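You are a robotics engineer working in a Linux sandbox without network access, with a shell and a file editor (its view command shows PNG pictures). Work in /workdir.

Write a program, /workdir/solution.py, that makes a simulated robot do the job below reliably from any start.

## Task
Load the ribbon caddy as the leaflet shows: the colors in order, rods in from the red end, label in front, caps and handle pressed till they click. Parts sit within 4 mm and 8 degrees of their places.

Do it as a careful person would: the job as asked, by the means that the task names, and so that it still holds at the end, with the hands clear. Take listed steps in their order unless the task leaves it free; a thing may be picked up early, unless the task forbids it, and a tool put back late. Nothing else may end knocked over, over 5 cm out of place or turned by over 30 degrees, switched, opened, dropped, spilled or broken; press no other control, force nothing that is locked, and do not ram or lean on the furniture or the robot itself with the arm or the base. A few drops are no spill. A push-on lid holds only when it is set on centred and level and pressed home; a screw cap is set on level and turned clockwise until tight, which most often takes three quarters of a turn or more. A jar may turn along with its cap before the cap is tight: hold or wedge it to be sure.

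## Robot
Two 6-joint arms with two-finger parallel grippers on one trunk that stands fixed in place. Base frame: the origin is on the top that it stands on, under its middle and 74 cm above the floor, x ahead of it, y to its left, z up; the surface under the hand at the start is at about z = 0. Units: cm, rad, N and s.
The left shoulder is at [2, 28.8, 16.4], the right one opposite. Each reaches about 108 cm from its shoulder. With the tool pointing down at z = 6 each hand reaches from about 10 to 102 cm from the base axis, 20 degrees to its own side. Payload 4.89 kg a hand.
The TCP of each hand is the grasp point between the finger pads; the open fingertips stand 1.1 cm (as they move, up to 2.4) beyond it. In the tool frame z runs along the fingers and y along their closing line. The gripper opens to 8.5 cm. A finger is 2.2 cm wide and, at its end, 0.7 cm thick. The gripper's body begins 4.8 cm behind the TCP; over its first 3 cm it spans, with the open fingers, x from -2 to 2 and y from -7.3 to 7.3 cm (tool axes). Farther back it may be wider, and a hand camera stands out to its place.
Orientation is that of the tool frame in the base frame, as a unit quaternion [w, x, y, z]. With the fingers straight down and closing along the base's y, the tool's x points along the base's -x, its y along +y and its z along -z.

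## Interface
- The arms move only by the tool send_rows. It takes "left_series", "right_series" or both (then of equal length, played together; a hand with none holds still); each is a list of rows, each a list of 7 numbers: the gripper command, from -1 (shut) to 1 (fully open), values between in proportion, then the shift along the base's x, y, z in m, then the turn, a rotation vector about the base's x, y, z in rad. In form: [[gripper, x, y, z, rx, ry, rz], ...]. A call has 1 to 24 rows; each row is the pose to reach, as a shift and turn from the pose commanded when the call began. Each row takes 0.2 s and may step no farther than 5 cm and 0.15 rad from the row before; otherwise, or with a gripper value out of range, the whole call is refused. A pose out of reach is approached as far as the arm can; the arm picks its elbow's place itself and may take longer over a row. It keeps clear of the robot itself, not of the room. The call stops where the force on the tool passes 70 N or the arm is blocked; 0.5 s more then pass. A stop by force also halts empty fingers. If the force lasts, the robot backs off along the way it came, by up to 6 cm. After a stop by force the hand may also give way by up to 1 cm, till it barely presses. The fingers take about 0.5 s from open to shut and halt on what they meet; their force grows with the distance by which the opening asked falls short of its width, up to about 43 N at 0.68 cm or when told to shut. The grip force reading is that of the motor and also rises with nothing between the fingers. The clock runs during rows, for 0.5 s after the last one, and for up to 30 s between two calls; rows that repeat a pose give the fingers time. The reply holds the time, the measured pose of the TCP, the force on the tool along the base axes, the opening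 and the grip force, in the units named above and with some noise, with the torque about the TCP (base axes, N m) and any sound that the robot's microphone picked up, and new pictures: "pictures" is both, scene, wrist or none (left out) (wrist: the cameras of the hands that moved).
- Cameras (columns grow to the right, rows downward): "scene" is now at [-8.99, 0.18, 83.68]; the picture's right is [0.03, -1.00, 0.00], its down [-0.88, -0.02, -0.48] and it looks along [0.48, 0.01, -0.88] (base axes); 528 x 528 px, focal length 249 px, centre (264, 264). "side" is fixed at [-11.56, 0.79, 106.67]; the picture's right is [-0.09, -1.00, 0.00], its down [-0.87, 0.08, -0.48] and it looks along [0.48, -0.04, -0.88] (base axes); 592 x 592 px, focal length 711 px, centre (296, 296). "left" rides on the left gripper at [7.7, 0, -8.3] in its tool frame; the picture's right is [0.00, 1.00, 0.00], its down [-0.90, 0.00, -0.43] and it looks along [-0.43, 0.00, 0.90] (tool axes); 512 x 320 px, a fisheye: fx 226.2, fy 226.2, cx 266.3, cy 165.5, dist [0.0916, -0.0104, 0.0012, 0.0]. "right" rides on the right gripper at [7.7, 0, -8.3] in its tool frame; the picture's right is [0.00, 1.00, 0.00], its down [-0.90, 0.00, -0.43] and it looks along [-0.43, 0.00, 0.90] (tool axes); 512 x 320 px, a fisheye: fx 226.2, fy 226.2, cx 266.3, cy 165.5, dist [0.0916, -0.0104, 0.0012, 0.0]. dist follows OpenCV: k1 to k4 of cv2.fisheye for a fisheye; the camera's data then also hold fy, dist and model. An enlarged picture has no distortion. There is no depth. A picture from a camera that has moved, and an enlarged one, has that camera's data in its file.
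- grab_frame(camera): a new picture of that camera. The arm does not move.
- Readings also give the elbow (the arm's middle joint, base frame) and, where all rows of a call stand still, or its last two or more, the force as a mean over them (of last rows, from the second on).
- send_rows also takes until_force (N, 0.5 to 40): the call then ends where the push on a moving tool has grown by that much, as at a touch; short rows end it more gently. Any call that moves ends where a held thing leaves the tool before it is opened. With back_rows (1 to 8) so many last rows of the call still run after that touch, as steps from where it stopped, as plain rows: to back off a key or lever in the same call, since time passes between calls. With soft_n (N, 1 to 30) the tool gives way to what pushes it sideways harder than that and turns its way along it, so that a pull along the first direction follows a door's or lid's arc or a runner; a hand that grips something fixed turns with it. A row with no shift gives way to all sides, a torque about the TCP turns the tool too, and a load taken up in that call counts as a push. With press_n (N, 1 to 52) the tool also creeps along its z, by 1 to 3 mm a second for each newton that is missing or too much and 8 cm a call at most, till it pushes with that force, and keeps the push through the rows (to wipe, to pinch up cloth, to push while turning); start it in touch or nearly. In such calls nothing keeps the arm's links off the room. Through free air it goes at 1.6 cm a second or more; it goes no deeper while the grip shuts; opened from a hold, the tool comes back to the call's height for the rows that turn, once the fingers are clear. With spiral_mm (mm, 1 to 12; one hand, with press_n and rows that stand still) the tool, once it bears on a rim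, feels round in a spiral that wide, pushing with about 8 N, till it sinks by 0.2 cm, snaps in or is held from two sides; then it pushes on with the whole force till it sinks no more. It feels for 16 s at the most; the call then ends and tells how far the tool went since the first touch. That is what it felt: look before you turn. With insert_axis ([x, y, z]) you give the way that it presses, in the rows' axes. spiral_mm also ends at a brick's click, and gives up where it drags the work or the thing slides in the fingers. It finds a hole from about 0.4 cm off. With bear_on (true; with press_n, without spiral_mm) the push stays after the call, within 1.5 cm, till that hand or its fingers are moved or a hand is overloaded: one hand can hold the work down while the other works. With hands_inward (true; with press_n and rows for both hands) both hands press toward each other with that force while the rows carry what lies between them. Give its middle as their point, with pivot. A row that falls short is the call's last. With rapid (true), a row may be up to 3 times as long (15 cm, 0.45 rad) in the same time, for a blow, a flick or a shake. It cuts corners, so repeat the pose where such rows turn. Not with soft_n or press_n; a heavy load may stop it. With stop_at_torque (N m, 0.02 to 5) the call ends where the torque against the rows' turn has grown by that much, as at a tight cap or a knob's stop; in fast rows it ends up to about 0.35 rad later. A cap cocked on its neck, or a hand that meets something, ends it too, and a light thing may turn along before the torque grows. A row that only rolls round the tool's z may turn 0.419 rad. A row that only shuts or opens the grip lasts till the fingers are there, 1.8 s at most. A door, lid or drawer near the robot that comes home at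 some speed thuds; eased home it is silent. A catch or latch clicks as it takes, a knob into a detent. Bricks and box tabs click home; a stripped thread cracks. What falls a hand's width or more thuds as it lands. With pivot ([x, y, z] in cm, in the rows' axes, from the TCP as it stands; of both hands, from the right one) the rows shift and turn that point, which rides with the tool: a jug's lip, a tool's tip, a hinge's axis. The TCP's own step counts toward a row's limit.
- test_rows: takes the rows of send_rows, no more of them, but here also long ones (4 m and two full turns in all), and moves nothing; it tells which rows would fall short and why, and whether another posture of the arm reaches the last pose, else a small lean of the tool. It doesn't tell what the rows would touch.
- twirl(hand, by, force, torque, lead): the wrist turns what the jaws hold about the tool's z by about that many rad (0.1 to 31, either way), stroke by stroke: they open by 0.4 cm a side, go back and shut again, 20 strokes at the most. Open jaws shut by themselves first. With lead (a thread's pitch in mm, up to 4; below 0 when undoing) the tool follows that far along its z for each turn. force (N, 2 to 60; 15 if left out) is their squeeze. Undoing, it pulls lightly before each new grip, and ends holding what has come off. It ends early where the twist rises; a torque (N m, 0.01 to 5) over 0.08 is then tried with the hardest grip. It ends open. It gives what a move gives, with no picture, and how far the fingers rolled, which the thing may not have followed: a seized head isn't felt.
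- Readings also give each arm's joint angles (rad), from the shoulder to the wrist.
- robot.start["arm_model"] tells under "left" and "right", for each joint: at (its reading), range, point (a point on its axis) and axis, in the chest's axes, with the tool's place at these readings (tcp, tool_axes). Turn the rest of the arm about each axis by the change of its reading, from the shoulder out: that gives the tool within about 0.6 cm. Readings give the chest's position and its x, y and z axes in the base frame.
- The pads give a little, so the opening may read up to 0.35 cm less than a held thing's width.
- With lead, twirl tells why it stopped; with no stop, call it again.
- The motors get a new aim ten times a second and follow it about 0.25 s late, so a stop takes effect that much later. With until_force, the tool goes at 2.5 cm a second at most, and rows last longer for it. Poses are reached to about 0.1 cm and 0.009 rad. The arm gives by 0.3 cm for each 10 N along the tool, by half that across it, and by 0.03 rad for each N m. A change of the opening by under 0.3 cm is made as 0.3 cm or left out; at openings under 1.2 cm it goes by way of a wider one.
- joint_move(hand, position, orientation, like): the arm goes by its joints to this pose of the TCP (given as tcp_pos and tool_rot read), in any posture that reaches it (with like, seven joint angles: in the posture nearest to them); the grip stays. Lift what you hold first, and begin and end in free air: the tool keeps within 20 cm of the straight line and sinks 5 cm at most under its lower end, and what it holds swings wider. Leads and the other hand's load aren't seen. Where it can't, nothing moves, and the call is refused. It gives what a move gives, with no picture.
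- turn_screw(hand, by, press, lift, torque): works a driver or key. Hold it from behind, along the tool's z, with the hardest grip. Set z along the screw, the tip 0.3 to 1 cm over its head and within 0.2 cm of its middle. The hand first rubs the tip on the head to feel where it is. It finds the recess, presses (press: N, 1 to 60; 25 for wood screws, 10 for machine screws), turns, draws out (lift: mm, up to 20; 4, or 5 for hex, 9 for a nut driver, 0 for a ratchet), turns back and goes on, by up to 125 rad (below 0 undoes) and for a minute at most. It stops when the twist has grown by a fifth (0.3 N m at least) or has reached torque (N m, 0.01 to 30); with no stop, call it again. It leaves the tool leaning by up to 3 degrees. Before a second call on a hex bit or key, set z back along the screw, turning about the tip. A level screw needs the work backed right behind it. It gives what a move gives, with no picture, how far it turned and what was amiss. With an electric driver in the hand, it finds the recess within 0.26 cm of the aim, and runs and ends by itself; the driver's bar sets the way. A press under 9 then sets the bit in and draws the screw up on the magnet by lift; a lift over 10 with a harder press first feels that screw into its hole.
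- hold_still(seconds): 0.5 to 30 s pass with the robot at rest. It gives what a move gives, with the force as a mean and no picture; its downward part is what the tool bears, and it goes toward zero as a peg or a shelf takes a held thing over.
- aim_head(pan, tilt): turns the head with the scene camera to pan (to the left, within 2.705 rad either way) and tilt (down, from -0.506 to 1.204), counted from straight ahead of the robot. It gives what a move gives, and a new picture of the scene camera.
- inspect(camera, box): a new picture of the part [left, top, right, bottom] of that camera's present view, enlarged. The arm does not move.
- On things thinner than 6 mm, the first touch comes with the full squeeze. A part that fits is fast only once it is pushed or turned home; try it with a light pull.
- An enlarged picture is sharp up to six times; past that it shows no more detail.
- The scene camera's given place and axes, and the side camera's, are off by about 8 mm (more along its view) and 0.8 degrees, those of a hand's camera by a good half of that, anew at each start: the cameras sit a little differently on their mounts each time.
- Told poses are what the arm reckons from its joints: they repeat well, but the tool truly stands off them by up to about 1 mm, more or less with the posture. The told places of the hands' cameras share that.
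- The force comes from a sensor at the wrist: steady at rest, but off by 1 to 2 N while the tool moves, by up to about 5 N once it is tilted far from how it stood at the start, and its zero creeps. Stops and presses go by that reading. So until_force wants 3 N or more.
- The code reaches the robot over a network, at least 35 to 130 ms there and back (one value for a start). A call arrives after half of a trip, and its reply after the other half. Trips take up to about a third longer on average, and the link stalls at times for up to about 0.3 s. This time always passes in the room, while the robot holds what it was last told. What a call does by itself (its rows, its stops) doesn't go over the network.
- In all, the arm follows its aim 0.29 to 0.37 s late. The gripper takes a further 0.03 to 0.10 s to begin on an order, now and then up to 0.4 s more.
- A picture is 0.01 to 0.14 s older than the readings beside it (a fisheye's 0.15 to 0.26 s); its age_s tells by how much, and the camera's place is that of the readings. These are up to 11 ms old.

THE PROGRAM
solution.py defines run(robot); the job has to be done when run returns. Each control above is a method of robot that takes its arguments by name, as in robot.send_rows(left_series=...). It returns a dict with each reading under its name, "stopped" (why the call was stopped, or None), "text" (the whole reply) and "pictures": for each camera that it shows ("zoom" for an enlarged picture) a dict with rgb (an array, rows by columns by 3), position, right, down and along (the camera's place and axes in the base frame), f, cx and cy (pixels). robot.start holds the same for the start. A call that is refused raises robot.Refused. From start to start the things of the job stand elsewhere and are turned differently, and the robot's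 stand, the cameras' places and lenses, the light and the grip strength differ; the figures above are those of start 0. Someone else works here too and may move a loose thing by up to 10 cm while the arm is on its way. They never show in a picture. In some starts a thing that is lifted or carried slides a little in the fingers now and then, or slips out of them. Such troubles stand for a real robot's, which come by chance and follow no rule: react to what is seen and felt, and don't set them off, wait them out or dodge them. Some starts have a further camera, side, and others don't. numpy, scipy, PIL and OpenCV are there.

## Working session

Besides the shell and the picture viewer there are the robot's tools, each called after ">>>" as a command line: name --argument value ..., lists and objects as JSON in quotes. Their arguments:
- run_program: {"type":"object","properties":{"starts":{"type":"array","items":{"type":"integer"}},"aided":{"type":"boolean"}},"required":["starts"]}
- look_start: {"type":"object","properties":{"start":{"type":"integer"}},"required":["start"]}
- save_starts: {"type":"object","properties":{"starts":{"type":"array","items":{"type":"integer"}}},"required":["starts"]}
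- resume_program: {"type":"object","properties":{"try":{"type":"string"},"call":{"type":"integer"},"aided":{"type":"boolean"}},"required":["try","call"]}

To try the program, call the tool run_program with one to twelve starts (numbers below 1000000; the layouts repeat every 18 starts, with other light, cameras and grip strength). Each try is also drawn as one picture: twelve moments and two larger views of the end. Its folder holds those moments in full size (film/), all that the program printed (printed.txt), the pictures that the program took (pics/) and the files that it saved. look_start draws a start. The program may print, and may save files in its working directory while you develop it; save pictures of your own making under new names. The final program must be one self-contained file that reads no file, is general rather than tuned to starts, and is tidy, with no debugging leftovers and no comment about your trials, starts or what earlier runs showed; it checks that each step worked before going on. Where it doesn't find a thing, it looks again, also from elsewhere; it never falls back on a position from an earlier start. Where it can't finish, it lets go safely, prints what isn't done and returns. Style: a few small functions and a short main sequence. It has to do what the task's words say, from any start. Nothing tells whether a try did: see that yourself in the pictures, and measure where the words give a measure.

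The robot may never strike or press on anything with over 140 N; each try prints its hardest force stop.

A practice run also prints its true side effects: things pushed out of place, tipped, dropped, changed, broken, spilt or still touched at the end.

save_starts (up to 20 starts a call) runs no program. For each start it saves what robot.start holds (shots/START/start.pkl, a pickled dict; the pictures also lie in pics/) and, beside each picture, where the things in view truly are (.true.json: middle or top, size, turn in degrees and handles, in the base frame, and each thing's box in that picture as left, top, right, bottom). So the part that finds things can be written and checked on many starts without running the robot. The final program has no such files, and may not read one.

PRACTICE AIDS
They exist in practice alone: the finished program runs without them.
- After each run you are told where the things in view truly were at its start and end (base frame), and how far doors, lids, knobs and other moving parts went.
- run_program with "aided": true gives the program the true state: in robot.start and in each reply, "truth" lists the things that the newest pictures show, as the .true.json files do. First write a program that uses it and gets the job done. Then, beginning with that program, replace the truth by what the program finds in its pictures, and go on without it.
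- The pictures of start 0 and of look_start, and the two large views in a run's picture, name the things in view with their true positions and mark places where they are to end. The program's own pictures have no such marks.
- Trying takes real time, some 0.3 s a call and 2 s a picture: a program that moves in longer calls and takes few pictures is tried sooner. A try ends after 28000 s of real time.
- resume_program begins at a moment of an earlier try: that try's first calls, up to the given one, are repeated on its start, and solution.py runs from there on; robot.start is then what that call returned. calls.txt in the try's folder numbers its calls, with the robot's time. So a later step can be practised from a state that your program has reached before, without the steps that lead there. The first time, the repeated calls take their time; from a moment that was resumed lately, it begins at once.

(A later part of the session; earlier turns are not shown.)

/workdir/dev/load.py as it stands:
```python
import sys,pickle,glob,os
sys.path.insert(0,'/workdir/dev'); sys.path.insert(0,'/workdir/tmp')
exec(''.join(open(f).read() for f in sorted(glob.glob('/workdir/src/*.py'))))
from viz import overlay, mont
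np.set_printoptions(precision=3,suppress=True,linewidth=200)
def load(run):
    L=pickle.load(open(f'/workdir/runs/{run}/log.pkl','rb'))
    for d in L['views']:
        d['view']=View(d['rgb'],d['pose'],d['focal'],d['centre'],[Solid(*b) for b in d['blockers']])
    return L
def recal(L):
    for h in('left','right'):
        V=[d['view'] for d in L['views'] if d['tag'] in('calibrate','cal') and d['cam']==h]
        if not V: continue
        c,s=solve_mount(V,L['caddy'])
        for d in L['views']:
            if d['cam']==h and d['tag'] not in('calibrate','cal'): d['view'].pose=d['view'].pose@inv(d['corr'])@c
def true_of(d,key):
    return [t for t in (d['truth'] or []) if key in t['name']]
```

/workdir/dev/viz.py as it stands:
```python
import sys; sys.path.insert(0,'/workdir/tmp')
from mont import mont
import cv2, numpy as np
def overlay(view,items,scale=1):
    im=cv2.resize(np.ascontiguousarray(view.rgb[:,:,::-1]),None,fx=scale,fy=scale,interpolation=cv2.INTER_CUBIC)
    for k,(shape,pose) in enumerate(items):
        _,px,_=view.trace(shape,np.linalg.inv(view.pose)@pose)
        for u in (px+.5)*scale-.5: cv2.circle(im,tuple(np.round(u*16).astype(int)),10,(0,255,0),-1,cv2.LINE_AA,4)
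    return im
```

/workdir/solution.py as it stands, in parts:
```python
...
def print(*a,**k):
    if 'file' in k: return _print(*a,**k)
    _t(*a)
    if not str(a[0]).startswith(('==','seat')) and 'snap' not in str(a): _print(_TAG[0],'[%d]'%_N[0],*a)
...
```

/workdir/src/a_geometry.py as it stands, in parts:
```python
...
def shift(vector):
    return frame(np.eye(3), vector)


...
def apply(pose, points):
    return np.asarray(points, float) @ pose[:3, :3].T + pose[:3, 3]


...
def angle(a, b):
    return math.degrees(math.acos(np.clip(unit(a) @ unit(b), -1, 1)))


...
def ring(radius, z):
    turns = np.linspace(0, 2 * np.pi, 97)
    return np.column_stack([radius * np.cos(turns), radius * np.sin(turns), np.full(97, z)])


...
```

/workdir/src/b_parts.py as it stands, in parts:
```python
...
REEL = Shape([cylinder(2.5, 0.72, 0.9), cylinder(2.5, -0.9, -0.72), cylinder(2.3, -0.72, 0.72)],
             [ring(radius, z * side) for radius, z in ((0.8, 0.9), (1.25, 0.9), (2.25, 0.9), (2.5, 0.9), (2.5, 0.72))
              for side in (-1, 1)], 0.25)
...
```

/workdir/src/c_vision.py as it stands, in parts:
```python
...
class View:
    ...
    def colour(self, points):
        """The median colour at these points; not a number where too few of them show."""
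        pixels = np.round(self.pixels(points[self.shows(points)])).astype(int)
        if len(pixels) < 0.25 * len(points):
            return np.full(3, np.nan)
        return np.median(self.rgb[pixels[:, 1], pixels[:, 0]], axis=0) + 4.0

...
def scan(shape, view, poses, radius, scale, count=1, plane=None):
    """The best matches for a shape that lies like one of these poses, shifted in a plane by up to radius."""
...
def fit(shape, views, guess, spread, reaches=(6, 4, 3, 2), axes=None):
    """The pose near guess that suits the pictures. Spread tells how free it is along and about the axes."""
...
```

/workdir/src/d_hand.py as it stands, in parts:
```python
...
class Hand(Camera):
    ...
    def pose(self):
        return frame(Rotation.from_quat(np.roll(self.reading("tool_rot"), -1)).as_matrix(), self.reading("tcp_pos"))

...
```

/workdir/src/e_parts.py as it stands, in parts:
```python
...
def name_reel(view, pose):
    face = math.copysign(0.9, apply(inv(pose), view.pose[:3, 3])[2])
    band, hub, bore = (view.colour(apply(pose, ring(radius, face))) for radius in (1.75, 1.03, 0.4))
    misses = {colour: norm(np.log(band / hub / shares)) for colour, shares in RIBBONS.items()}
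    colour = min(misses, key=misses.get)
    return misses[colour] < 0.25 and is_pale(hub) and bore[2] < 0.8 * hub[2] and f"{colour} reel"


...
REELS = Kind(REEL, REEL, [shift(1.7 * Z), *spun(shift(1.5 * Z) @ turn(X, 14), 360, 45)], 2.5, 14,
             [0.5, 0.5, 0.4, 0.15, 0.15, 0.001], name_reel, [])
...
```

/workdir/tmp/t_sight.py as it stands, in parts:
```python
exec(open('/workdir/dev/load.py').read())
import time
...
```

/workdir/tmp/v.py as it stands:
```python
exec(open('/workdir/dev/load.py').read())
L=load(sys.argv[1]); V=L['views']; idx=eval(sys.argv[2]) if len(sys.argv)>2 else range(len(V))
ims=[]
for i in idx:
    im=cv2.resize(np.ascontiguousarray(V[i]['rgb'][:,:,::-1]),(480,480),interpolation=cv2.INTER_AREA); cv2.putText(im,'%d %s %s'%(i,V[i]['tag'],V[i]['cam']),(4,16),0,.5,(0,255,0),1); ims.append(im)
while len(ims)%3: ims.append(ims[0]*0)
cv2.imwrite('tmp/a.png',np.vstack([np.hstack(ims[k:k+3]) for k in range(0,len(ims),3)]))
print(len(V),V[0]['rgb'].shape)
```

>>> run_program --starts '[0,1,2,3,5,6,7,11]' --aided true

```text
start 0: the program ran to its end; ended at 667 s after 647 calls; force stops 0; side effects: rc rod1 is still touched; picture: runs/032_start0/film.png
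truly, at the start (base frame, cm): purple satin reel middle [28.0, -19.7, 1.7], turned -90.0 degrees; blue satin reel middle [29.0, 15.3, 1.7], turned 73.0 degrees; green satin reel middle [30.9, -34.4, 1.7], turned 121.0 degrees; yellow satin reel middle [37.0, 13.8, 1.7], turned -90.0 degrees; black satin reel middle [39.3, -22.6, 1.7], turned 45.0 degrees; white satin reel middle [14.7, 28.5, 1.7], turned 116.0 degrees; pink satin reel middle [40.7, -31.3, 1.7], turned -138.0 degrees; red satin reel middle [36.6, 30.7, 1.4], turned -134.0 degrees; orange satin reel middle [25.4, -26.2, 1.7], turned -87.0 degrees; brown satin reel middle [43.3, 22.6, 1.4], turned -171.0 degrees; red headed rod middle [18.6, -2.9, 2.4], turned -180.0 degrees; red headed rod middle [15.0, -2.9, 2.4], turned -180.0 degrees; caddy label middle [18.0, -20.2, 2.8], turned -90.0 degrees; white rod cap middle [18.0, 12.3, 1.6], turned -90.0 degrees; white rod cap middle [17.0, 17.0, 1.6], turned 149.0 degrees; caddy handle middle [39.7, -2.7, 1.5], turned -90.0 degrees
truly, at the end (base frame, cm): purple satin reel middle [33.3, 3.9, 4.6], turned 0.0 degrees; blue satin reel middle [33.3, 0.6, 4.6], turned 0.0 degrees; green satin reel middle [33.3, -2.8, 4.6], turned 180.0 degrees; yellow satin reel middle [33.3, -6.0, 4.6], turned 180.0 degrees; black satin reel middle [33.3, -9.3, 4.6], turned 0.0 degrees; white satin reel middle [25.7, 3.8, 4.6], turned 0.0 degrees; pink satin reel middle [25.7, 0.6, 4.6], turned 180.0 degrees; red satin reel middle [25.7, -2.7, 4.6], turned 180.0 degrees; orange satin reel middle [25.7, -6.0, 4.6], turned 0.0 degrees; brown satin reel middle [25.7, -9.4, 4.6], turned 180.0 degrees; red headed rod middle [33.3, -3.0, 4.5], turned -180.0 degrees;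 red headed rod middle [25.8, -23.2, 4.7], turned 179.0 degrees; caddy label middle [18.0, -20.2, 2.8], turned -90.0 degrees; white rod cap middle [18.0, 12.3, 1.6], turned -90.0 degrees; white rod cap middle [17.0, 17.0, 1.6], turned 149.0 degrees; caddy handle middle [39.7, -2.7, 1.5], turned -90.0 degrees
white reel [495] Trying again: the left hand met something on its way to the white reel.
rod0 [645] Stopped: row 1 steps farther than a row can; nothing moved. Not done: rod, cap, cap, handle, label.
clicks 0

start 1: the program ran to its end; ended at 218 s after 147 calls; force stops 0; side effects: none; picture: runs/032_start1/film.png
truly, at the start (base frame, cm): purple satin reel middle [31.9, -15.1, 1.7], turned -135.0 degrees; blue satin reel middle [34.9, 19.2, 1.7], turned -20.0 degrees; green satin reel middle [24.6, -29.6, 1.7], turned 39.0 degrees; yellow satin reel middle [42.0, 18.8, 1.7], turned -90.0 degrees; black satin reel middle [44.5, -12.8, 1.7], turned -63.0 degrees; white satin reel middle [30.3, 27.1, 1.7], turned -81.0 degrees; pink satin reel middle [17.6, -16.7, 1.5], turned 154.0 degrees; red satin reel middle [25.6, 35.9, 1.4], turned -178.0 degrees; orange satin reel middle [33.5, -29.0, 1.7], turned 101.0 degrees; brown satin reel middle [16.4, 25.9, 1.3], turned 24.0 degrees; red headed rod middle [23.6, 2.1, 2.4], turned -180.0 degrees; red headed rod middle [20.0, 2.1, 2.4], turned -180.0 degrees; caddy label middle [23.0, -15.2, 2.8], turned -90.0 degrees; white rod cap middle [23.0, 17.3, 1.6], turned -90.0 degrees; white rod cap middle [23.0, 21.8, 1.6], turned -90.0 degrees; caddy handle middle [44.7, 2.3, 1.5], turned -90.0 degrees
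truly, at the end (base frame, cm): purple satin reel middle [31.9, -15.1, 1.7], turned -135.0 degrees; blue satin reel middle [35.7, 25.2, 1.7], turned -19.0 degrees; green satin reel middle [24.6, -29.6, 1.7], turned 39.0 degrees; yellow satin reel middle [42.8, 25.5, 1.7], turned -83.0 degrees; black satin reel middle [41.2, 6.2, 4.6], turned 5.0 degrees; white satin reel middle [30.3, 27.1, 1.7], turned -81.0 degrees; pink satin reel middle [17.6, -16.7, 1.5], turned 154.0 degrees; red satin reel middle [25.6, 35.9, 1.4], turned -178.0 degrees; orange satin reel middle [33.5, -29.0, 1.7], turned 101.0 degrees; brown satin reel middle [16.3, 25.9, 1.3], turned 24.0 degrees; red headed rod middle [23.6, 2.1, 2.4], turned -180.0 degrees; red headed rod middle [20.0, 2.1, 2.4], turned -180.0 degrees; caddy label middle [23.0, -15.2, 2.8], turned -90.0 degrees; white rod cap middle [23.0, 17.3, 1.6], turned -90.0 degrees; white rod cap middle [23.0, 21.8, 1.6], turned -90.0 degrees; caddy handle middle [47.3, 2.6, 1.3], turned -100.0 degrees
yellow reel [113] Trying again: the left hand met something on its way to the yellow reel.
yellow reel [123] Trying again: the left hand met something on its way to the yellow reel.
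yellow reel [133] Trying again: the left hand met something on its way to the yellow reel.
yellow reel [143] Trying again: the left hand met something on its way to the yellow reel.
yellow reel [143] Stopped: a step failed four times. Not done: yellow reel, green reel, blue reel, purple reel, brown reel, orange reel, red reel, pink reel, white reel, rod, rod, cap, cap, handle, label.
clicks 0

start 2: the program ran to its end; ended at 594 s after 469 calls; force stops 0; side effects: none; picture: runs/032_start2/film.png
truly, at the start (base frame, cm): purple satin reel middle [33.0, -14.7, 1.7], turned -90.0 degrees; blue satin reel middle [33.3, 24.0, 1.7], turned -70.0 degrees; green satin reel middle [18.0, -29.0, 1.6], turned -160.0 degrees; yellow satin reel middle [42.0, 18.8, 1.7], turned -90.0 degrees; black satin reel middle [43.7, -14.4, 1.7], turned 44.0 degrees; white satin reel middle [29.0, 36.3, 1.3], turned 109.0 degrees; pink satin reel middle [17.8, -19.8, 1.5], turned 62.0 degrees; red satin reel middle [46.2, 29.3, 1.7], turned -30.0 degrees; orange satin reel middle [45.2, -28.4, 1.7], turned 56.0 degrees; brown satin reel middle [19.8, 35.2, 1.5], turned -54.0 degrees; red headed rod middle [23.6, 2.1, 2.4], turned -180.0 degrees; red headed rod middle [20.0, 2.1, 2.4], turned -180.0 degrees; caddy label middle [23.0, -15.2, 2.8], turned -90.0 degrees; white rod cap middle [23.0, 17.3, 1.6], turned -90.0 degrees; white rod cap middle [23.0, 21.8, 1.6], turned -90.0 degrees; caddy handle middle [44.7, 2.3, 1.5], turned -90.0 degrees
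truly, at the end (base frame, cm): purple satin reel middle [38.3, 8.9, 4.6], turned 0.0 degrees; blue satin reel middle [38.3, 5.6, 4.6], turned 1.0 degrees; green satin reel middle [38.4, 2.3, 4.6], turned 0.0 degrees; yellow satin reel middle [38.4, -1.0, 4.6], turned -180.0 degrees; black satin reel middle [38.4, -4.2, 4.6], turned 0.0 degrees; white satin reel middle [29.0, 36.3, 1.3], turned 109.0 degrees; pink satin reel middle [17.8, -19.8, 1.5], turned 62.0 degrees; red satin reel middle [46.2, 29.3, 1.7], turned -30.0 degrees; orange satin reel middle [45.2, -28.4, 1.7], turned 56.0 degrees; brown satin reel middle [19.8, 35.2, 1.5], turned -54.0 degrees; red headed rod middle [23.6, 2.1, 2.4], turned -180.0 degrees; red headed rod middle [20.0, 2.1, 2.4], turned -180.0 degrees; caddy label middle [23.0, -15.2, 2.8], turned -90.0 degrees; white rod cap middle [23.0, 17.3, 1.6], turned -90.0 degrees; white rod cap middle [23.0, 21.8, 1.6], turned -90.0 degrees; caddy handle middle [44.7, 2.3, 1.5], turned -90.0 degrees
black reel [82] Trying again: the right hand missed the black reel.
brown reel [303] Trying again: the brown reel is nowhere to be seen.
brown reel [357] Trying again: the brown reel is nowhere to be seen.
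brown reel [411] Trying again: the brown reel is nowhere to be seen.
brown reel [465] Trying again: the brown reel is nowhere to be seen.
brown reel [465] Stopped: a step failed four times. Not done: brown reel, orange reel, red reel, pink reel, white reel, rod, rod, cap, cap, handle, label.
clicks 0

start 3: the program ran to its end; ended at 925 s after 1097 calls; force stops 0; side effects: none; picture: runs/032_start3/film.png
truly, at the start (base frame, cm): purple satin reel middle [30.8, -14.4, 1.7], turned -2.0 degrees; blue satin reel middle [33.0, 19.3, 1.7], turned -90.0 degrees; green satin reel middle [16.8, -30.3, 1.4], turned -117.0 degrees; yellow satin reel middle [42.0, 18.8, 1.7], turned -90.0 degrees; black satin reel middle [40.7, -16.7, 1.7], turned -63.0 degrees; white satin reel middle [16.6, 26.9, 1.4], turned -84.0 degrees; pink satin reel middle [19.0, -21.7, 1.7], turned 4.0 degrees; red satin reel middle [36.6, 30.1, 1.7], turned -33.0 degrees; orange satin reel middle [29.7, -28.0, 1.7], turned -44.0 degrees; brown satin reel middle [26.6, 30.8, 1.7], turned -5.0 degrees; red headed rod middle [23.6, 2.1, 2.4], turned -180.0 degrees; red headed rod middle [20.0, 2.1, 2.4], turned -180.0 degrees; caddy label middle [23.0, -15.2, 2.8], turned -90.0 degrees; white rod cap middle [23.0, 17.3, 1.6], turned -90.0 degrees; white rod cap middle [23.0, 21.8, 1.6], turned -90.0 degrees; caddy handle middle [44.7, 2.3, 1.5], turned -90.0 degrees
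truly, at the end (base frame, cm): purple satin reel middle [38.7, 11.9, 4.6], turned 12.0 degrees; blue satin reel middle [39.3, 8.6, 4.6], turned -168.0 degrees; green satin reel middle [40.0, 5.3, 4.6], turned -168.0 degrees; yellow satin reel middle [40.7, 2.2, 4.6], turned -168.0 degrees; black satin reel middle [41.4, -1.0, 4.6], turned 12.0 degrees; white satin reel middle [31.2, 10.3, 4.6], turned 12.0 degrees; pink satin reel middle [31.9, 7.0, 4.6], turned 12.0 degrees; red satin reel middle [32.6, 3.8, 4.6], turned 12.0 degrees; orange satin reel middle [33.3, 0.5, 4.6], turned 12.0 degrees; brown satin reel middle [34.0, -2.6, 4.6], turned 12.0 degrees; red headed rod middle [40.1, 5.1, 4.5], turned -168.0 degrees; red headed rod middle [32.7, 3.6, 4.5], turned -168.0 degrees; caddy label middle [23.0, -15.2, 2.8], turned -90.0 degrees; white rod cap middle [37.9, 15.9, 4.5], turned -168.0 degrees; white rod cap middle [30.4, 14.4, 4.5], turned -168.0 degrees; caddy handle middle [46.3, 2.9, 1.5], turned -79.0 degrees
black reel [108] Trying again: the black reel does not go in.
handle [1078] Trying again: there is no free way to grip the handle.
handle [1083] Trying again: there is no free way to grip the handle.
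handle [1088] Trying again: there is no free way to grip the handle.
handle [1093] Trying again: there is no free way to grip the handle.
handle [1093] Stopped: a step failed four times. Not done: handle, label.
clicks 2

start 5: the program ran to its end; ended at 778 s after 552 calls; force stops 0; side effects: rc rod1 is still touched; picture: runs/032_start5/film.png
truly, at the start (base frame, cm): purple satin reel middle [31.9, -16.3, 1.7], turned 87.0 degrees; blue satin reel middle [33.0, 19.3, 1.7], turned -90.0 degrees; green satin reel middle [17.8, -20.1, 1.5], turned -31.0 degrees; yellow satin reel middle [42.0, 18.8, 1.7], turned -90.0 degrees; black satin reel middle [39.8, -16.4, 1.7], turned -68.0 degrees; white satin reel middle [32.5, 29.3, 1.7], turned -90.0 degrees; pink satin reel middle [48.1, -29.2, 1.4], turned 125.0 degrees; red satin reel middle [47.2, 34.2, 1.5], turned 125.0 degrees; orange satin reel middle [30.5, -29.5, 1.7], turned -76.0 degrees; brown satin reel middle [23.5, 28.8, 1.7], turned -90.0 degrees; red headed rod middle [23.6, 2.1, 2.4], turned -180.0 degrees; red headed rod middle [20.0, 2.1, 2.4], turned -180.0 degrees; caddy label middle [23.0, -15.2, 2.8], turned -90.0 degrees; white rod cap middle [23.0, 17.3, 1.6], turned -90.0 degrees; white rod cap middle [23.0, 21.8, 1.6], turned -90.0 degrees; caddy handle middle [44.7, 2.3, 1.5], turned -90.0 degrees
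truly, at the end (base frame, cm): purple satin reel middle [38.4, 8.9, 4.6], turned 180.0 degrees; blue satin reel middle [38.4, 5.5, 4.6], turned 180.0 degrees; green satin reel middle [38.3, 2.3, 4.6], turned 180.0 degrees; yellow satin reel middle [38.3, -1.0, 4.6], turned 180.0 degrees; black satin reel middle [38.3, -4.3, 4.6], turned 0.0 degrees; white satin reel middle [30.8, 9.0, 4.6], turned 180.0 degrees; pink satin reel middle [30.8, 5.6, 4.6], turned 180.0 degrees; red satin reel middle [30.7, 2.3, 4.6], turned 180.0 degrees; orange satin reel middle [30.7, -1.0, 4.6], turned 0.0 degrees; brown satin reel middle [30.7, -4.3, 4.6], turned 0.0 degrees; red headed rod middle [38.4, 2.0, 4.5], turned 180.0 degrees; red headed rod middle [30.5, -21.4, 3.5], turned 173.0 degrees; caddy label middle [23.0, -15.2, 2.8], turned -90.0 degrees; white rod cap middle [23.0, 17.3, 1.6], turned -90.0 degrees; white rod cap middle [23.0, 21.8, 1.6], turned -90.0 degrees; caddy handle middle [44.7, 2.3, 1.5], turned -90.0 degrees
blue reel [168] Trying again: the left hand missed the blue reel.
blue reel [207] Trying again: the blue reel does not go in.
rod0 [522] Trying again: the left hand fell short.
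rod0 [531] Trying again: the left hand fell short.
rod0 [540] Trying again: the left hand fell short.
rod0 [549] Trying again: the left hand fell short.
rod0 [550] Stopped: a step failed four times. Not done: rod, cap, cap, handle, label.
clicks 0

start 6: the program ran to its end; ended at 389 s after 317 calls; force stops 0; side effects: none; picture: runs/032_start6/film.png
truly, at the start (base frame, cm): purple satin reel middle [31.5, -8.6, 1.7], turned 94.0 degrees; blue satin reel middle [31.2, 31.5, 1.7], turned 147.0 degrees; green satin reel middle [17.2, -15.3, 1.4], turned 79.0 degrees; yellow satin reel middle [42.0, 28.8, 1.7], turned -90.0 degrees; black satin reel middle [42.7, -6.7, 1.7], turned -109.0 degrees; white satin reel middle [31.0, 41.1, 1.7], turned 65.0 degrees; pink satin reel middle [46.0, -15.1, 1.7], turned 169.0 degrees; red satin reel middle [41.6, 37.2, 1.7], turned -143.0 degrees; orange satin reel middle [31.4, -20.1, 1.6], turned 93.0 degrees; brown satin reel middle [19.9, 41.8, 1.7], turned -176.0 degrees; red headed rod middle [23.6, 12.1, 2.4], turned -180.0 degrees; red headed rod middle [20.0, 12.1, 2.4], turned -180.0 degrees; caddy label middle [23.0, -5.2, 2.8], turned -90.0 degrees; white rod cap middle [24.5, 28.5, 1.6], turned 57.0 degrees; white rod cap middle [24.7, 33.3, 1.6], turned -150.0 degrees; caddy handle middle [44.7, 12.3, 1.5], turned -90.0 degrees
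truly, at the end (base frame, cm): purple satin reel middle [38.4, 19.4, 4.6], turned -177.0 degrees; blue satin reel middle [38.6, 16.2, 4.6], turned -177.0 degrees; green satin reel middle [38.7, 12.8, 4.6], turned -178.0 degrees; yellow satin reel middle [38.9, 9.6, 4.6], turned -177.0 degrees; black satin reel middle [39.0, 6.3, 4.6], turned -177.0 degrees; white satin reel middle [31.0, 41.1, 1.7], turned 65.0 degrees; pink satin reel middle [46.0, -15.1, 1.7], turned 169.0 degrees; red satin reel middle [41.6, 37.2, 1.7], turned -143.0 degrees; orange satin reel middle [31.4, -20.1, 1.6], turned 93.0 degrees; brown satin reel middle [19.9, 41.8, 1.7], turned -176.0 degrees; red headed rod middle [23.6, 12.1, 2.4], turned -180.0 degrees; red headed rod middle [20.0, 12.1, 2.4], turned -180.0 degrees; caddy label middle [23.0, -5.2, 2.8], turned -90.0 degrees; white rod cap middle [24.5, 28.5, 1.6], turned 57.0 degrees; white rod cap middle [24.7, 33.3, 1.6], turned -150.0 degrees; caddy handle middle [44.7, 12.3, 1.5], turned -90.0 degrees
brown reel [313] Trying again: there is no free way to grip the brown reel.
brown reel [313] Trying again: there is no free way to grip the brown reel.
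brown reel [313] Trying again: there is no free way to grip the brown reel.
brown reel [313] Trying again: there is no free way to grip the brown reel.
brown reel [313] Stopped: a step failed four times. Not done: brown reel, orange reel, red reel, pink reel, white reel, rod, rod, cap, cap, handle, label.
clicks 0

start 7: the program ran to its end; ended at 966 s after 718 calls; force stops 0; side effects: none; picture: runs/032_start7/film.png
truly, at the start (base frame, cm): purple satin reel middle [33.0, -14.7, 1.7], turned -90.0 degrees; blue satin reel middle [33.0, 19.3, 1.7], turned -90.0 degrees; green satin reel middle [17.9, -26.0, 1.6], turned -68.0 degrees; yellow satin reel middle [42.1, 20.5, 1.7], turned -93.0 degrees; black satin reel middle [43.8, -17.1, 1.7], turned -115.0 degrees; white satin reel middle [31.6, 35.2, 1.5], turned -64.0 degrees; pink satin reel middle [42.9, -31.5, 1.4], turned -26.0 degrees; red satin reel middle [41.4, 31.9, 1.7], turned 105.0 degrees; orange satin reel middle [27.7, -26.6, 1.7], turned 132.0 degrees; brown satin reel middle [20.8, 27.3, 1.7], turned -169.0 degrees; red headed rod middle [23.6, 2.1, 2.4], turned -180.0 degrees; red headed rod middle [20.0, 2.1, 2.4], turned -180.0 degrees; caddy label middle [23.0, -15.2, 2.8], turned -90.0 degrees; white rod cap middle [24.0, 16.5, 1.6], turned 88.0 degrees; white rod cap middle [24.4, 21.6, 1.6], turned -26.0 degrees; caddy handle middle [44.7, 2.3, 1.5], turned -90.0 degrees
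truly, at the end (base frame, cm): purple satin reel middle [38.8, 9.1, 4.6], turned -1.0 degrees; blue satin reel middle [38.8, 5.7, 4.6], turned 179.0 degrees; green satin reel middle [38.8, 2.4, 4.6], turned 179.0 degrees; yellow satin reel middle [38.7, -0.9, 4.6], turned 179.0 degrees; black satin reel middle [38.7, -4.2, 4.6], turned 179.0 degrees; white satin reel middle [31.2, 9.1, 4.6], turned -1.0 degrees; pink satin reel middle [31.2, 5.9, 4.6], turned -1.0 degrees; red satin reel middle [31.2, 2.5, 4.6], turned 176.0 degrees; orange satin reel middle [31.1, -0.8, 4.6], turned 179.0 degrees; brown satin reel middle [31.1, -4.1, 4.6], turned -1.0 degrees; red headed rod middle [38.7, 2.2, 4.5], turned 179.0 degrees; red headed rod middle [31.2, 2.3, 4.5], turned 179.0 degrees; caddy label middle [27.2, 2.6, 2.9], turned -91.0 degrees; white rod cap middle [38.8, 13.2, 4.5], turned -1.0 degrees; white rod cap middle [31.3, 13.3, 4.5], turned 179.0 degrees; caddy handle middle [35.0, 2.5, 10.7], turned -91.0 degrees
blue reel [178] Trying again: the blue reel is not clear from close by.
label [699] Trying again: the label does not go in.
clicks 3

start 11: the program ran to its end; ended at 238 s after 160 calls; force stops 0; side effects: none; picture: runs/032_start11/film.png
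truly, at the start (base frame, cm): purple satin reel middle [32.2, -18.2, 1.7], turned -97.0 degrees; blue satin reel middle [34.2, 19.5, 1.7], turned 83.0 degrees; green satin reel middle [18.8, -21.6, 1.7], turned -85.0 degrees; yellow satin reel middle [42.0, 18.8, 1.7], turned -90.0 degrees; black satin reel middle [39.8, -16.7, 1.7], turned 118.0 degrees; white satin reel middle [17.7, 33.2, 1.5], turned -135.0 degrees; pink satin reel middle [41.5, -24.2, 1.7], turned -90.0 degrees; red satin reel middle [40.6, 31.6, 1.7], turned -59.0 degrees; orange satin reel middle [19.5, -31.1, 1.4], turned -5.0 degrees; brown satin reel middle [16.9, 20.5, 1.4], turned 58.0 degrees; red headed rod middle [23.6, 2.1, 2.4], turned -180.0 degrees; red headed rod middle [20.0, 2.1, 2.4], turned -180.0 degrees; caddy label middle [23.0, -15.2, 2.8], turned -90.0 degrees; white rod cap middle [23.0, 17.3, 1.6], turned -90.0 degrees; white rod cap middle [23.0, 21.8, 1.6], turned -90.0 degrees; caddy handle middle [44.7, 2.3, 1.5], turned -90.0 degrees
truly, at the end (base frame, cm): purple satin reel middle [32.2, -18.2, 1.7], turned -97.0 degrees; blue satin reel middle [34.2, 19.5, 1.7], turned 83.0 degrees; green satin reel middle [18.8, -21.6, 1.7], turned -85.0 degrees; yellow satin reel middle [42.8, 24.7, 1.7], turned -92.0 degrees; black satin reel middle [38.3, -4.3, 4.6], turned 180.0 degrees; white satin reel middle [17.7, 33.2, 1.5], turned -135.0 degrees; pink satin reel middle [41.5, -24.2, 1.7], turned -90.0 degrees; red satin reel middle [40.6, 31.6, 1.7], turned -59.0 degrees; orange satin reel middle [19.5, -31.1, 1.4], turned -5.0 degrees; brown satin reel middle [16.9, 20.5, 1.4], turned 58.0 degrees; red headed rod middle [23.6, 2.1, 2.4], turned -180.0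 degrees; red headed rod middle [20.0, 2.1, 2.4], turned -180.0 degrees; caddy label middle [23.0, -15.2, 2.8], turned -90.0 degrees; white rod cap middle [23.0, 17.3, 1.6], turned -90.0 degrees; white rod cap middle [23.0, 21.8, 1.6], turned -90.0 degrees; caddy handle middle [44.7, 2.3, 1.5], turned -90.0 degrees
yellow reel [110] Trying again: the left hand missed the yellow reel.
yellow reel [120] Trying again: the left hand met something on its way to the yellow reel.
yellow reel [138] Trying again: the yellow reel is not clear from close by.
yellow reel [156] Trying again: the yellow reel is not clear from close by.
yellow reel [156] Stopped: a step failed four times. Not done: yellow reel, green reel, blue reel, purple reel, brown reel, orange reel, red reel, pink reel, white reel, rod, rod, cap, cap, handle, label.
clicks 0
```

```bash
cd /workdir; pkill -f "seq 1 400"; awk 'NR%8==1' tmp/mon.txt | head -20; for k in 0 1 2 3 5 6 7 11; do echo $k $(stat -c %y runs/032_start$k/solution.py | cut -c12-19) $(stat -c %y runs/032_start$k/log.pkl | cut -c12-19); done; cat > tmp/hist.py <<'EOF'
# how the true poses changed from view to view
exec(open('/workdir/dev/load.py').read())
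L=load(sys.argv[1]); lo,hi=(int(sys.argv[2]),int(sys.argv[3])) if len(sys.argv)>2 else (0,9999)
last={}
for i,d in enumerate(L['views']):
    out=[]; seen={}
    for t in d['truth'] or []:
        n=t['name'].replace(' satin reel','').replace('red headed ','').replace('white rod ','').replace('caddy ',''); seen[n]=seen.get(n,0)+1; n+=str(seen[n]) if n in('rod','cap') else ''
        now=(t['centre'],t['tilt'],t['yaw'])
        if n in last and (norm(np.subtract(now[0],last[n][0]))>0.25 or abs(now[1]-last[n][1])>3): out.append('%s %s t%d y%d'%(n,now[0],now[1],now[2]))
        if n not in last or norm(np.subtract(now[0],last[n][0]))>0.25 or abs(now[1]-last[n][1])>3: last[n]=now
    if lo<=d['call']<=hi: print(i,d['call'],d['tag'],d['cam'][0],d['tools'][d['cam']][:3,3].round(1) if d['cam']!='scene' else '',*out[:4])
EOF
tail -n +3 runs/032_start1/trace.txt | cut -c1-130; python3 tmp/hist.py 032_start1 73 200
```

```text
18:47:21 0.40 1 374/3984
18:51:21 5.06 33 1238/3984
18:55:22 0.96 25 1046/3984
18:59:22 1.87 25 1056/3984
19:03:22 0.86 21 1027/3984
19:07:22 0.22 13 813/3984
19:11:23 0.05 9 692/3984
19:15:23 0.01 5 505/3984
0 18:48:59 19:06:33
1 18:48:15 18:54:17
2 18:48:59 19:03:27
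3 18:48:56 19:16:00
5 18:48:57 19:08:41
6 18:48:15 19:00:11
7 18:48:15 19:14:29
11 18:48:15 18:54:37
[72] == black reel call 72 t 114
[78] push right take left -0.03 F [0.1 0.1 0.5]
[84] load right moved [-0.06  0.03  0.02] [-0.25  0.05  0.29] at [-0.03  0.03  1.45]
[87] push left hand_over left -0.01 F [ 0.6 -2.7 -0.6]
[93] caddy 0.76 [ 0.   -0.02  0.  ] -0.05
[94] load left moved [ 0.14 -0.03 -0.07] [-0.36  6.41  0.05] at [ 0.12 -0.03  3.36]
[97] push left feel_in left 0.66 F [-1.4 -0.1  0.3]
[100] seat black reel 0.73 [-0.07 -0.18 -0.01]
[100] == yellow reel call 100 t 155
[112] push left take left 5.82 F [0.6 0.  0.2]
[113] Trying again: the left hand met something on its way to the yellow reel.
[122] push left take left 6.02 F [0.1 0.2 0.8]
[123] Trying again: the left hand met something on its way to the yellow reel.
[132] push left take left 5.97 F [0.7 0.5 1. ]
[133] Trying again: the left hand met something on its way to the yellow reel.
[142] push left take left 6.01 F [-0.1  0.2  0.7]
[143] Trying again: the left hand met something on its way to the yellow reel.
[143] Stopped: a step failed four times. Not done: yellow reel, green reel, blue reel, purple reel, brown reel, orange reel, red r
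[147] == end call 147 t 218
22 75 examine r [ 43.  -14.    9.4]
23 84 check_load r [ 36.5 -20.6  13.1] black [36.5, -19.6, 12.0] t45 y-38
24 93 caddy_moved l [38.3 -4.3 14. ] black [38.3, -4.3, 10.5] t90 y0
25 94 check_load l [38.3 -4.3 14. ]
26 100 check_seat l [38.3 -4.2 14.2] black [38.3, -4.2, 4.6] t90 y0
27 103 examine l [40.9 18.4 10. ] blue [35.6, 22.0, 1.7] t0 y-17 yellow [42.4, 20.3, 1.7] t0 y-90 black [37.0, 6.7, 13.6] t45 y-49
28 106 regard l [42.7 18.8 24.8] blue [35.7, 25.2, 1.7] t0 y-19 yellow [42.8, 25.5, 1.7] t0 y-83 black [41.2, 6.2, 4.6] t89 y3 handle [47.3, 2.6, 1.3] t15 y-100
29 109 examine l [42.9 25.5 10. ]
30 116 regard l [43.4 25.6 25. ]
31 119 examine l [41.8 24.7 10.3]
32 126 regard l [43.6 25.6 25. ]
33 129 examine l [41.8 24.8 10.2]
34 136 regard l [43.5 25.7 24.9]
35 139 examine l [41.8 24.7 10.2]
```

```bash
cd /workdir && python3 tmp/hist.py 032_start11 95 200; sed -n '/== yellow/,$p' runs/032_start11/trace.txt | cut -c1-100; echo ---3; sed -n '/== black/,/== yellow/p' runs/032_start3/trace.txt | cut -c1-100;  python3 tmp/hist.py 032_start3 73 135; echo ---5;  sed -n '/== blue/,/== purple/p' runs/032_start5/trace.txt | cut -c1-100;  python3 tmp/hist.py 032_start5 155 230
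```

```text
26 100 check_seat l [38.3 -4.2 14.2] black [38.3, -4.3, 4.6] t90 y180
27 103 examine l [40.9 18.6  9.8]
28 113 regard l [42.8 18.9 24.9] yellow [42.8, 24.7, 1.7] t0 y-92
29 116 examine l [42.8 24.7 10. ]
30 123 regard l [43.4 24.8 24.8]
31 126 examine l [41.5 24.2  9.7]
32 129 regard l [43.5 24.8 24.9]
33 132 examine l [41.5 24.2  9.5]
34 135 regard l [43.5 24.8 25. ]
35 138 examine l [41.4 24.1  9.6]
36 141 regard l [43.5 24.9 24.8]
37 144 examine l [41.5 24.1  9.6]
38 147 regard l [43.5 24.9 24.9]
39 150 examine l [41.5 24.1  9.6]
40 153 regard l [43.4 24.9 24.9]
41 156 examine l [41.5 24.1  9.6]
[100] == yellow reel call 100 t 152
[106] push left take left -0.02 F [ 0.  -0.5  0.8]
[110] Trying again: the left hand missed the yellow reel.
[119] push left take left 0.64 F [0.7 0.1 1.9]
[120] Trying again: the left hand met something on its way to the yellow reel.
[138] Trying again: the yellow reel is not clear from close by.
[156] Trying again: the yellow reel is not clear from close by.
[156] Stopped: a step failed four times. Not done: yellow reel, green reel, blue reel, purple reel, 
[160] == end call 160 t 238
---3
[72] == black reel call 72 t 116
[78] push right take left -0.03 F [-0.3  0.7  0.4]
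[84] load right moved [-0.03  0.04  0.01] [0.22 0.18 0.42] at [-0.02  0.04  1.49]
[87] push left hand_over left 0.06 F [-1.7 -0.1  0.8]
[93] caddy 0.79 [ 0.02 -0.04 -0.  ] -0.01
[94] load left moved [ 0.03  0.04 -0.05] [-0.87 -3.78  0.55] at [0.03 0.04 3.47]
[97] push left feel_in left 1.02 F [-0.1  0.1 -0.4]
[99] push left feel_in left 0.93 F [-0.1 -0.2  0.1]
[101] push left feel_in left 1.22 F [-0.1 -0.4 -0.4]
[103] push left feel_in left 1.73 F [-0.3 -0.6 -0.1]
[105] push left feel_in left 1.77 F [-0.3  1.2  0.2]
[107] push left feel_in left 1.60 F [-0.2  0.6  0. ]
[108] Trying again: the black reel does not go in.
[112] caddy 0.76 [0.06 0.1  0.  ] 0.21
[113] load left moved [ 0.03  0.01 -0.04] [ 0.49 -5.42 -0.12] at [0.07 0.05 3.43]
[116] push left feel_in left 0.57 F [-0.8  0.3  1.1]
[119] seat black reel 0.75 [-0.01 -0.17  0.11]
[119] == yellow reel call 119 t 177
22 75 examine r [ 39.1 -17.    9.9]
23 84 check_load r [ 36.3 -20.7  13.1] black [36.4, -19.7, 12.0] t45 y-38
24 93 caddy_moved l [38.3 -4.2 14.1] black [38.4, -4.2, 10.5] t91 y1
25 94 check_load l [38.3 -4.2 14.1]
26 112 caddy_moved l [38.2 -4.3 14.1]
27 113 check_load l [38.2 -4.3 14.1]
28 119 check_seat l [38.3 -4.2 14.2] black [38.4, -4.2, 4.6] t90 y0
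29 122 examine l [40.8 18.5  9.8] black [41.6, -1.4, 4.6] t90 y12 handle [46.3, 2.9, 1.5] t0 y-79
30 131 check_load l [36.6 25.3 13.1] yellow [36.6, 24.3, 12.0] t45 y-111
---5
[158] == blue reel call 158 t 267
[164] push left take left 0.02 F [ 0.   0.2 -0.3]
[168] Trying again: the left hand missed the blue reel.
[177] push left take left 0.02 F [-0.2  0.2 -0.1]
[183] load left moved [-0.   -0.05 -0.07] [-0.68 -0.06 -0.18] at [-0.02 -0.05  1.5 ]
[186] push right hand_over left 0.01 F [-0.4  0.9  0.3]
[192] caddy 0.80 [ 0.02 -0.02  0.  ] -0.00
[193] load right moved [ 0.2   0.03 -0.37] [-0.11 13.67  0.21] at [0.19 0.03 3.1 ]
[196] push right feel_in left 0.86 F [-0.9  0.4  0.6]
[198] push right feel_in left 0.92 F [-0.4 -1.6 -0.5]
[200] push right feel_in left 0.83 F [-0.3  0.7  0.5]
[202] push right feel_in left 0.90 F [-0.5 -1.7  0.8]
[204] push right feel_in left 1.21 F [-0.5  1.9 -0.3]
[206] push right feel_in left 0.82 F [-0.6 -0.2  0.6]
[207] Trying again: the blue reel does not go in.
[211] caddy 0.81 [ 0.03 -0.09  0.  ] -0.47
[212] load right moved [-0.08 -0.02  0.11] [-0.22 -3.21 -0.3 ] at [0.11 0.01 3.21]
[215] push right feel_in left 1.77 F [ 0.2 -0.9  0.7]
[217] push right feel_in left 1.87 F [ 0.2  0.2 -0.1]
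[219] push right feel_in left 0.65 F [-0.5 -0.3  0.9]
[222] seat blue reel 0.61 [ 0.54  1.25 -0.01]
[222] == purple reel call 222 t 355
36 158 check_seat l [38.4  2.3 14.2] green [38.3, 2.3, 4.6] t90 y180
37 161 examine l [32.7 19.2  9.4] blue [35.7, 20.2, 1.7] t0 y-91
38 171 regard l [34.2 19.1 24.8] blue [40.4, 21.8, 1.7] t0 y-92
39 174 examine l [39.9 21.7  9.3]
40 183 check_load l [36.5 25.4 13.2] blue [36.5, 24.4, 12.1] t45 y-114
41 192 caddy_moved r [38.3  5.6 14.2] blue [38.3, 5.6, 10.7] t90 y-180
42 193 check_load r [38.3  5.6 14.2]
43 211 caddy_moved r [38.4  5.7 13.8] blue [38.4, 5.7, 10.3] t90 y-179
44 212 check_load r [38.4  5.7 13.8]
45 222 check_seat r [38.4  5.4 14.2] blue [38.4, 5.5, 4.6] t90 y180
46 225 examine r [ 31.5 -16.2   9.4]
```

```bash
cd /workdir && python3 tmp/v.py 032_start11 "[28,29,31]" && cp tmp/a.png tmp/b.png && python3 tmp/v.py 032_start2 "[8,9,10]" && python3 -c "
import cv2,numpy as np
cv2.imwrite('tmp/a.png',np.vstack([cv2.imread('tmp/b.png'),cv2.imread('tmp/a.png')]))"; sed -n '/== rod0/,$p' runs/032_start0/trace.txt | cut -c1-100; sed -n '/== rod0/,$p' runs/032_start5/trace.txt | cut -c1-100
```

```text
42 (528, 528, 3)
121 (528, 528, 3)
[619] == rod0 call 619 t 626
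[622] caddy 0.83 [ 0.02 -0.   -0.  ] 0.02
[628] push right take left 0.22 F [-2.3  1.6 -0.5]
[638] push left brace left 0.07 F [-1.1  0.8  4.1]
[639] locate ROD_HEAD 0.59 [-0.04 -0.09  0.15]
[639] locate ROD_END 0.84 [0.06 0.   0.06]
[641] push right feel_in left 0.02 F [-2.7  1.  -1.3]
[645] Stopped: row 1 steps farther than a row can; nothing moved. Not done: rod, cap, cap, handle, l
[647] == end call 647 t 667
[505] == rod0 call 505 t 708
[508] caddy 0.82 [-0.01  0.02 -0.  ] 0.07
[514] push right take left 0.01 F [-0.6  0.7 -0.1]
[522] Trying again: the left hand fell short.
[526] caddy 0.81 [ 0.03  0.04 -0.  ] -0.02
[531] Trying again: the left hand fell short.
[535] caddy 0.82 [-0.03 -0.01 -0.  ] 0.03
[540] Trying again: the left hand fell short.
[544] caddy 0.81 [0.02 0.02 0.  ] -0.01
[549] Trying again: the left hand fell short.
[550] Stopped: a step failed four times. Not done: rod, cap, cap, handle, label.
[552] == end call 552 t 778
```

View /workdir/tmp/a.png

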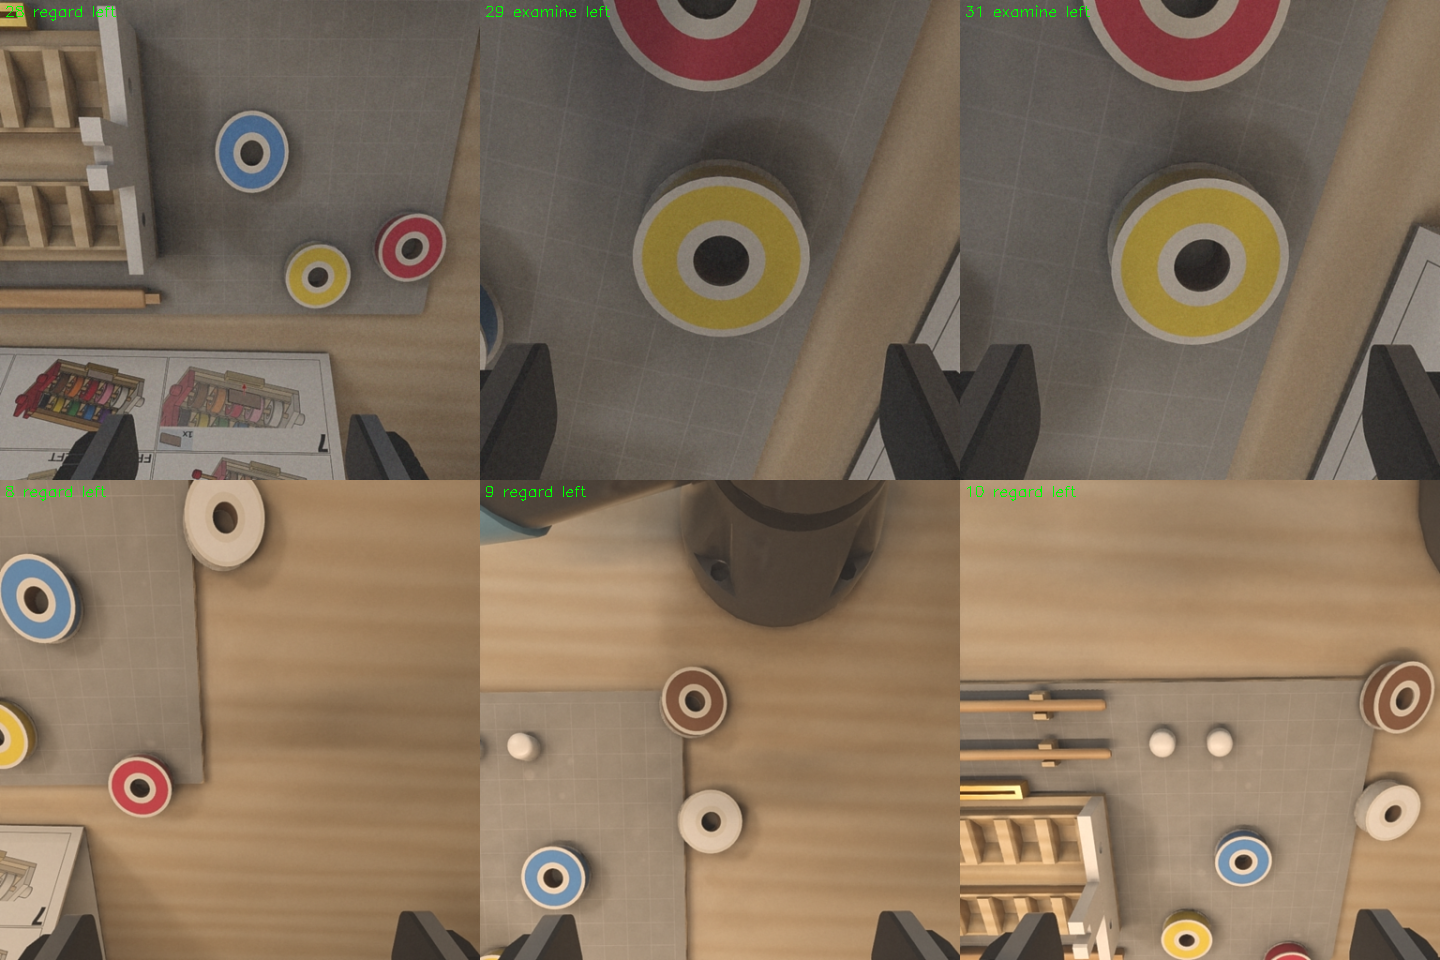

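```bash
cd /workdir && cat > tmp/t_dbg.py <<'EOF'
exec(open('/workdir/dev/load.py').read())
for run,i,rad,key in (('032_start11',28,12,'yellow'),('032_start11',29,1.7,'yellow'),('032_start11',30,12,'yellow'),('032_start11',31,1.7,'yellow'),('032_start11',35,1.7,'yellow'),('032_start2',9,12,'brown'),('032_start2',9,12,'white s')):
    L=load(run); d=L['views'][i]; v=d['view']; kind=REELS; t=true_of(d,key)[0]
    origin = shift([*d['point'][:2], 0])
    R = scan(kind.shape, v, [origin @ rest for rest in kind.rests], rad, 0.1, 6 if rad>2 else 1, origin @ shift(kind.top * Z))
    r=min(R,key=lambda r:norm(r.pose[:3,3]-t['centre']))
    print(run,i,t['centre'],t['tilt'],'rough',r.pose[:3,3],'%.0f %.2f'%(angle(r.pose[:3,2],Z),r.quality))
    for s in [r.pose@shift(n*X) for n in(0,-.5,.5)]+[shift(t['centre'])]:
        f=fit(REEL,[v],s,kind.spread); p=f.pose
        print('    ',p[:3,3],'%.0f q%.2f'%(angle(p[:3,2],Z),f.quality),name_reel(v,p),[v.colour(apply(p, ring(radius, .9))) for radius in (1.75, 1.03, 0.4)])
EOF
python3 tmp/t_dbg.py
```

```text
032_start11 28 [42.8, 24.7, 1.7] 0 rough [43.   24.85  1.5 ] 14 0.89
     [42.856 24.819  1.531] 1 q0.82 yellow reel [array([163., 138.,  59.]), array([159., 149., 135.]), array([59., 55., 52.])]
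     [43.097 25.092  1.077] 16 q0.76 yellow reel [array([163., 138.,  59.]), array([159., 148., 135.]), array([59., 56., 52.])]
     [43.15  24.979  1.078] 14 q0.76 yellow reel [array([163., 138.,  59.]), array([159., 149., 135.]), array([59., 55., 52.])]
     [43.117 25.012  1.11 ] 13 q0.76 yellow reel [array([163., 138.,  59.]), array([159., 149., 135.]), array([59., 55., 52.])]
032_start11 29 [42.8, 24.7, 1.7] 0 rough [42.855 24.521  1.5  ] 14 0.84
     [42.867 24.482  1.194] 6 q0.47 yellow reel [array([141., 121.,  55.]), array([139., 131., 121.]), array([41., 39., 38.])]
     [43.284 24.593  1.58 ] 10 q0.15 False [array([141., 121.,  56.]), array([138., 121.,  57.]), array([43., 42., 40.])]
     [42.517 24.562  1.441] 13 q0.18 False [array([142., 122.,  56.]), array([139., 123.,  61.]), array([43., 40., 38.])]
     [42.796 24.764  1.63 ] 0 q0.77 yellow reel [array([141., 121.,  55.]), array([138., 130., 120.]), array([42., 39., 38.])]
032_start11 30 [42.8, 24.7, 1.7] 0 rough [42.955 24.921  1.5  ] 14 0.89
     [43.041 24.893  1.291] 12 q0.83 yellow reel [array([157., 134.,  61.]), array([155., 146., 135.]), array([50., 48., 46.])]
     [42.805 24.896  1.659] 5 q0.77 yellow reel [array([157., 135.,  61.]), array([156., 146., 135.]), array([49., 48., 46.])]
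     [43.099 24.88   1.28 ] 16 q0.82 yellow reel [array([157., 134.,  61.]), array([155., 146., 135.]), array([50., 48., 46.])]
     [43.004 24.806  1.313] 8 q0.82 yellow reel [array([156., 135.,  61.]), array([155., 146., 135.]), array([50., 48., 46.])]
032_start11 31 [42.8, 24.7, 1.7] 0 rough [43.04  24.495  1.5  ] 14 0.83
     [43.115 24.458  1.604] 20 q0.37 yellow reel [array([163., 139.,  62.]), array([161., 149., 137.]), array([48., 44., 41.])]
     [43.357 24.888  1.579] 14 q0.16 False [array([161., 137.,  63.]), array([160., 139.,  61.]), array([54., 50., 48.])]
     [42.734 24.171  1.398] 12 q0.13 False [array([161., 138.,  63.]), array([161., 140.,  63.]), array([51., 47., 45.])]
     [42.808 24.747  1.63 ] 0 q0.77 yellow reel [array([162., 138.,  61.]), array([161., 150., 137.]), array([47., 43., 41.])]
032_start11 35 [42.8, 24.7, 1.7] 0 rough [43.022 24.488  1.5  ] 14 0.83
     [43.054 24.46   1.646] 19 q0.35 yellow reel [array([166., 142.,  62.]), array([166., 154., 140.]), array([50., 45., 43.])]
     [43.322 24.905  1.619] 14 q0.19 False [array([165., 142.,  64.]), array([164., 142.,  63.]), array([57., 53., 50.])]
     [42.664 24.218  1.524] 12 q0.13 False [array([165., 141.,  64.]), array([166., 144.,  66.]), array([52., 48., 46.])]
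     [42.787 24.75   1.633] 0 q0.77 yellow reel [array([166., 142.,  62.]), array([165., 154., 141.]), array([49., 45., 43.])]
032_start2 9 [19.8, 35.2, 1.5] 15 rough [19.853 35.38   1.7  ] 0 0.85
     [19.526 35.349  0.756] 9 q0.74 False [array([123.,  84.,  62.]), array([194., 168., 138.]), array([67., 57., 47.])]
     [19.657 35.55   1.792] 15 q0.65 False [array([123.,  84.,  62.]), array([195., 168., 139.]), array([72., 60., 48.])]
     [19.707 35.255  1.094] 7 q0.68 False [array([123.,  84.,  62.]), array([194., 168., 138.]), array([71., 58., 47.])]
     [19.531 35.339  0.765] 9 q0.74 False [array([123.,  84.,  62.]), array([194., 168., 138.]), array([71., 58., 47.])]
032_start2 9 [29.0, 36.3, 1.3] 10 rough [28.953 36.48   1.7  ] 0 0.80
     [29.009 36.389  1.285] 8 q0.83 white reel [array([218., 194., 168.]), array([211., 184., 154.]), array([60., 53., 45.])]
     [29.007 36.388  1.289] 8 q0.83 white reel [array([218., 194., 168.]), array([211., 184., 154.]), array([60., 53., 45.])]
     [29.014 36.386  1.283] 8 q0.84 white reel [array([218., 194., 168.]), array([211., 184., 154.]), array([60., 53., 45.])]
     [29.013 36.387  1.263] 8 q0.83 white reel [array([218., 194., 168.]), array([211., 184., 154.]), array([60., 53., 45.])]
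```

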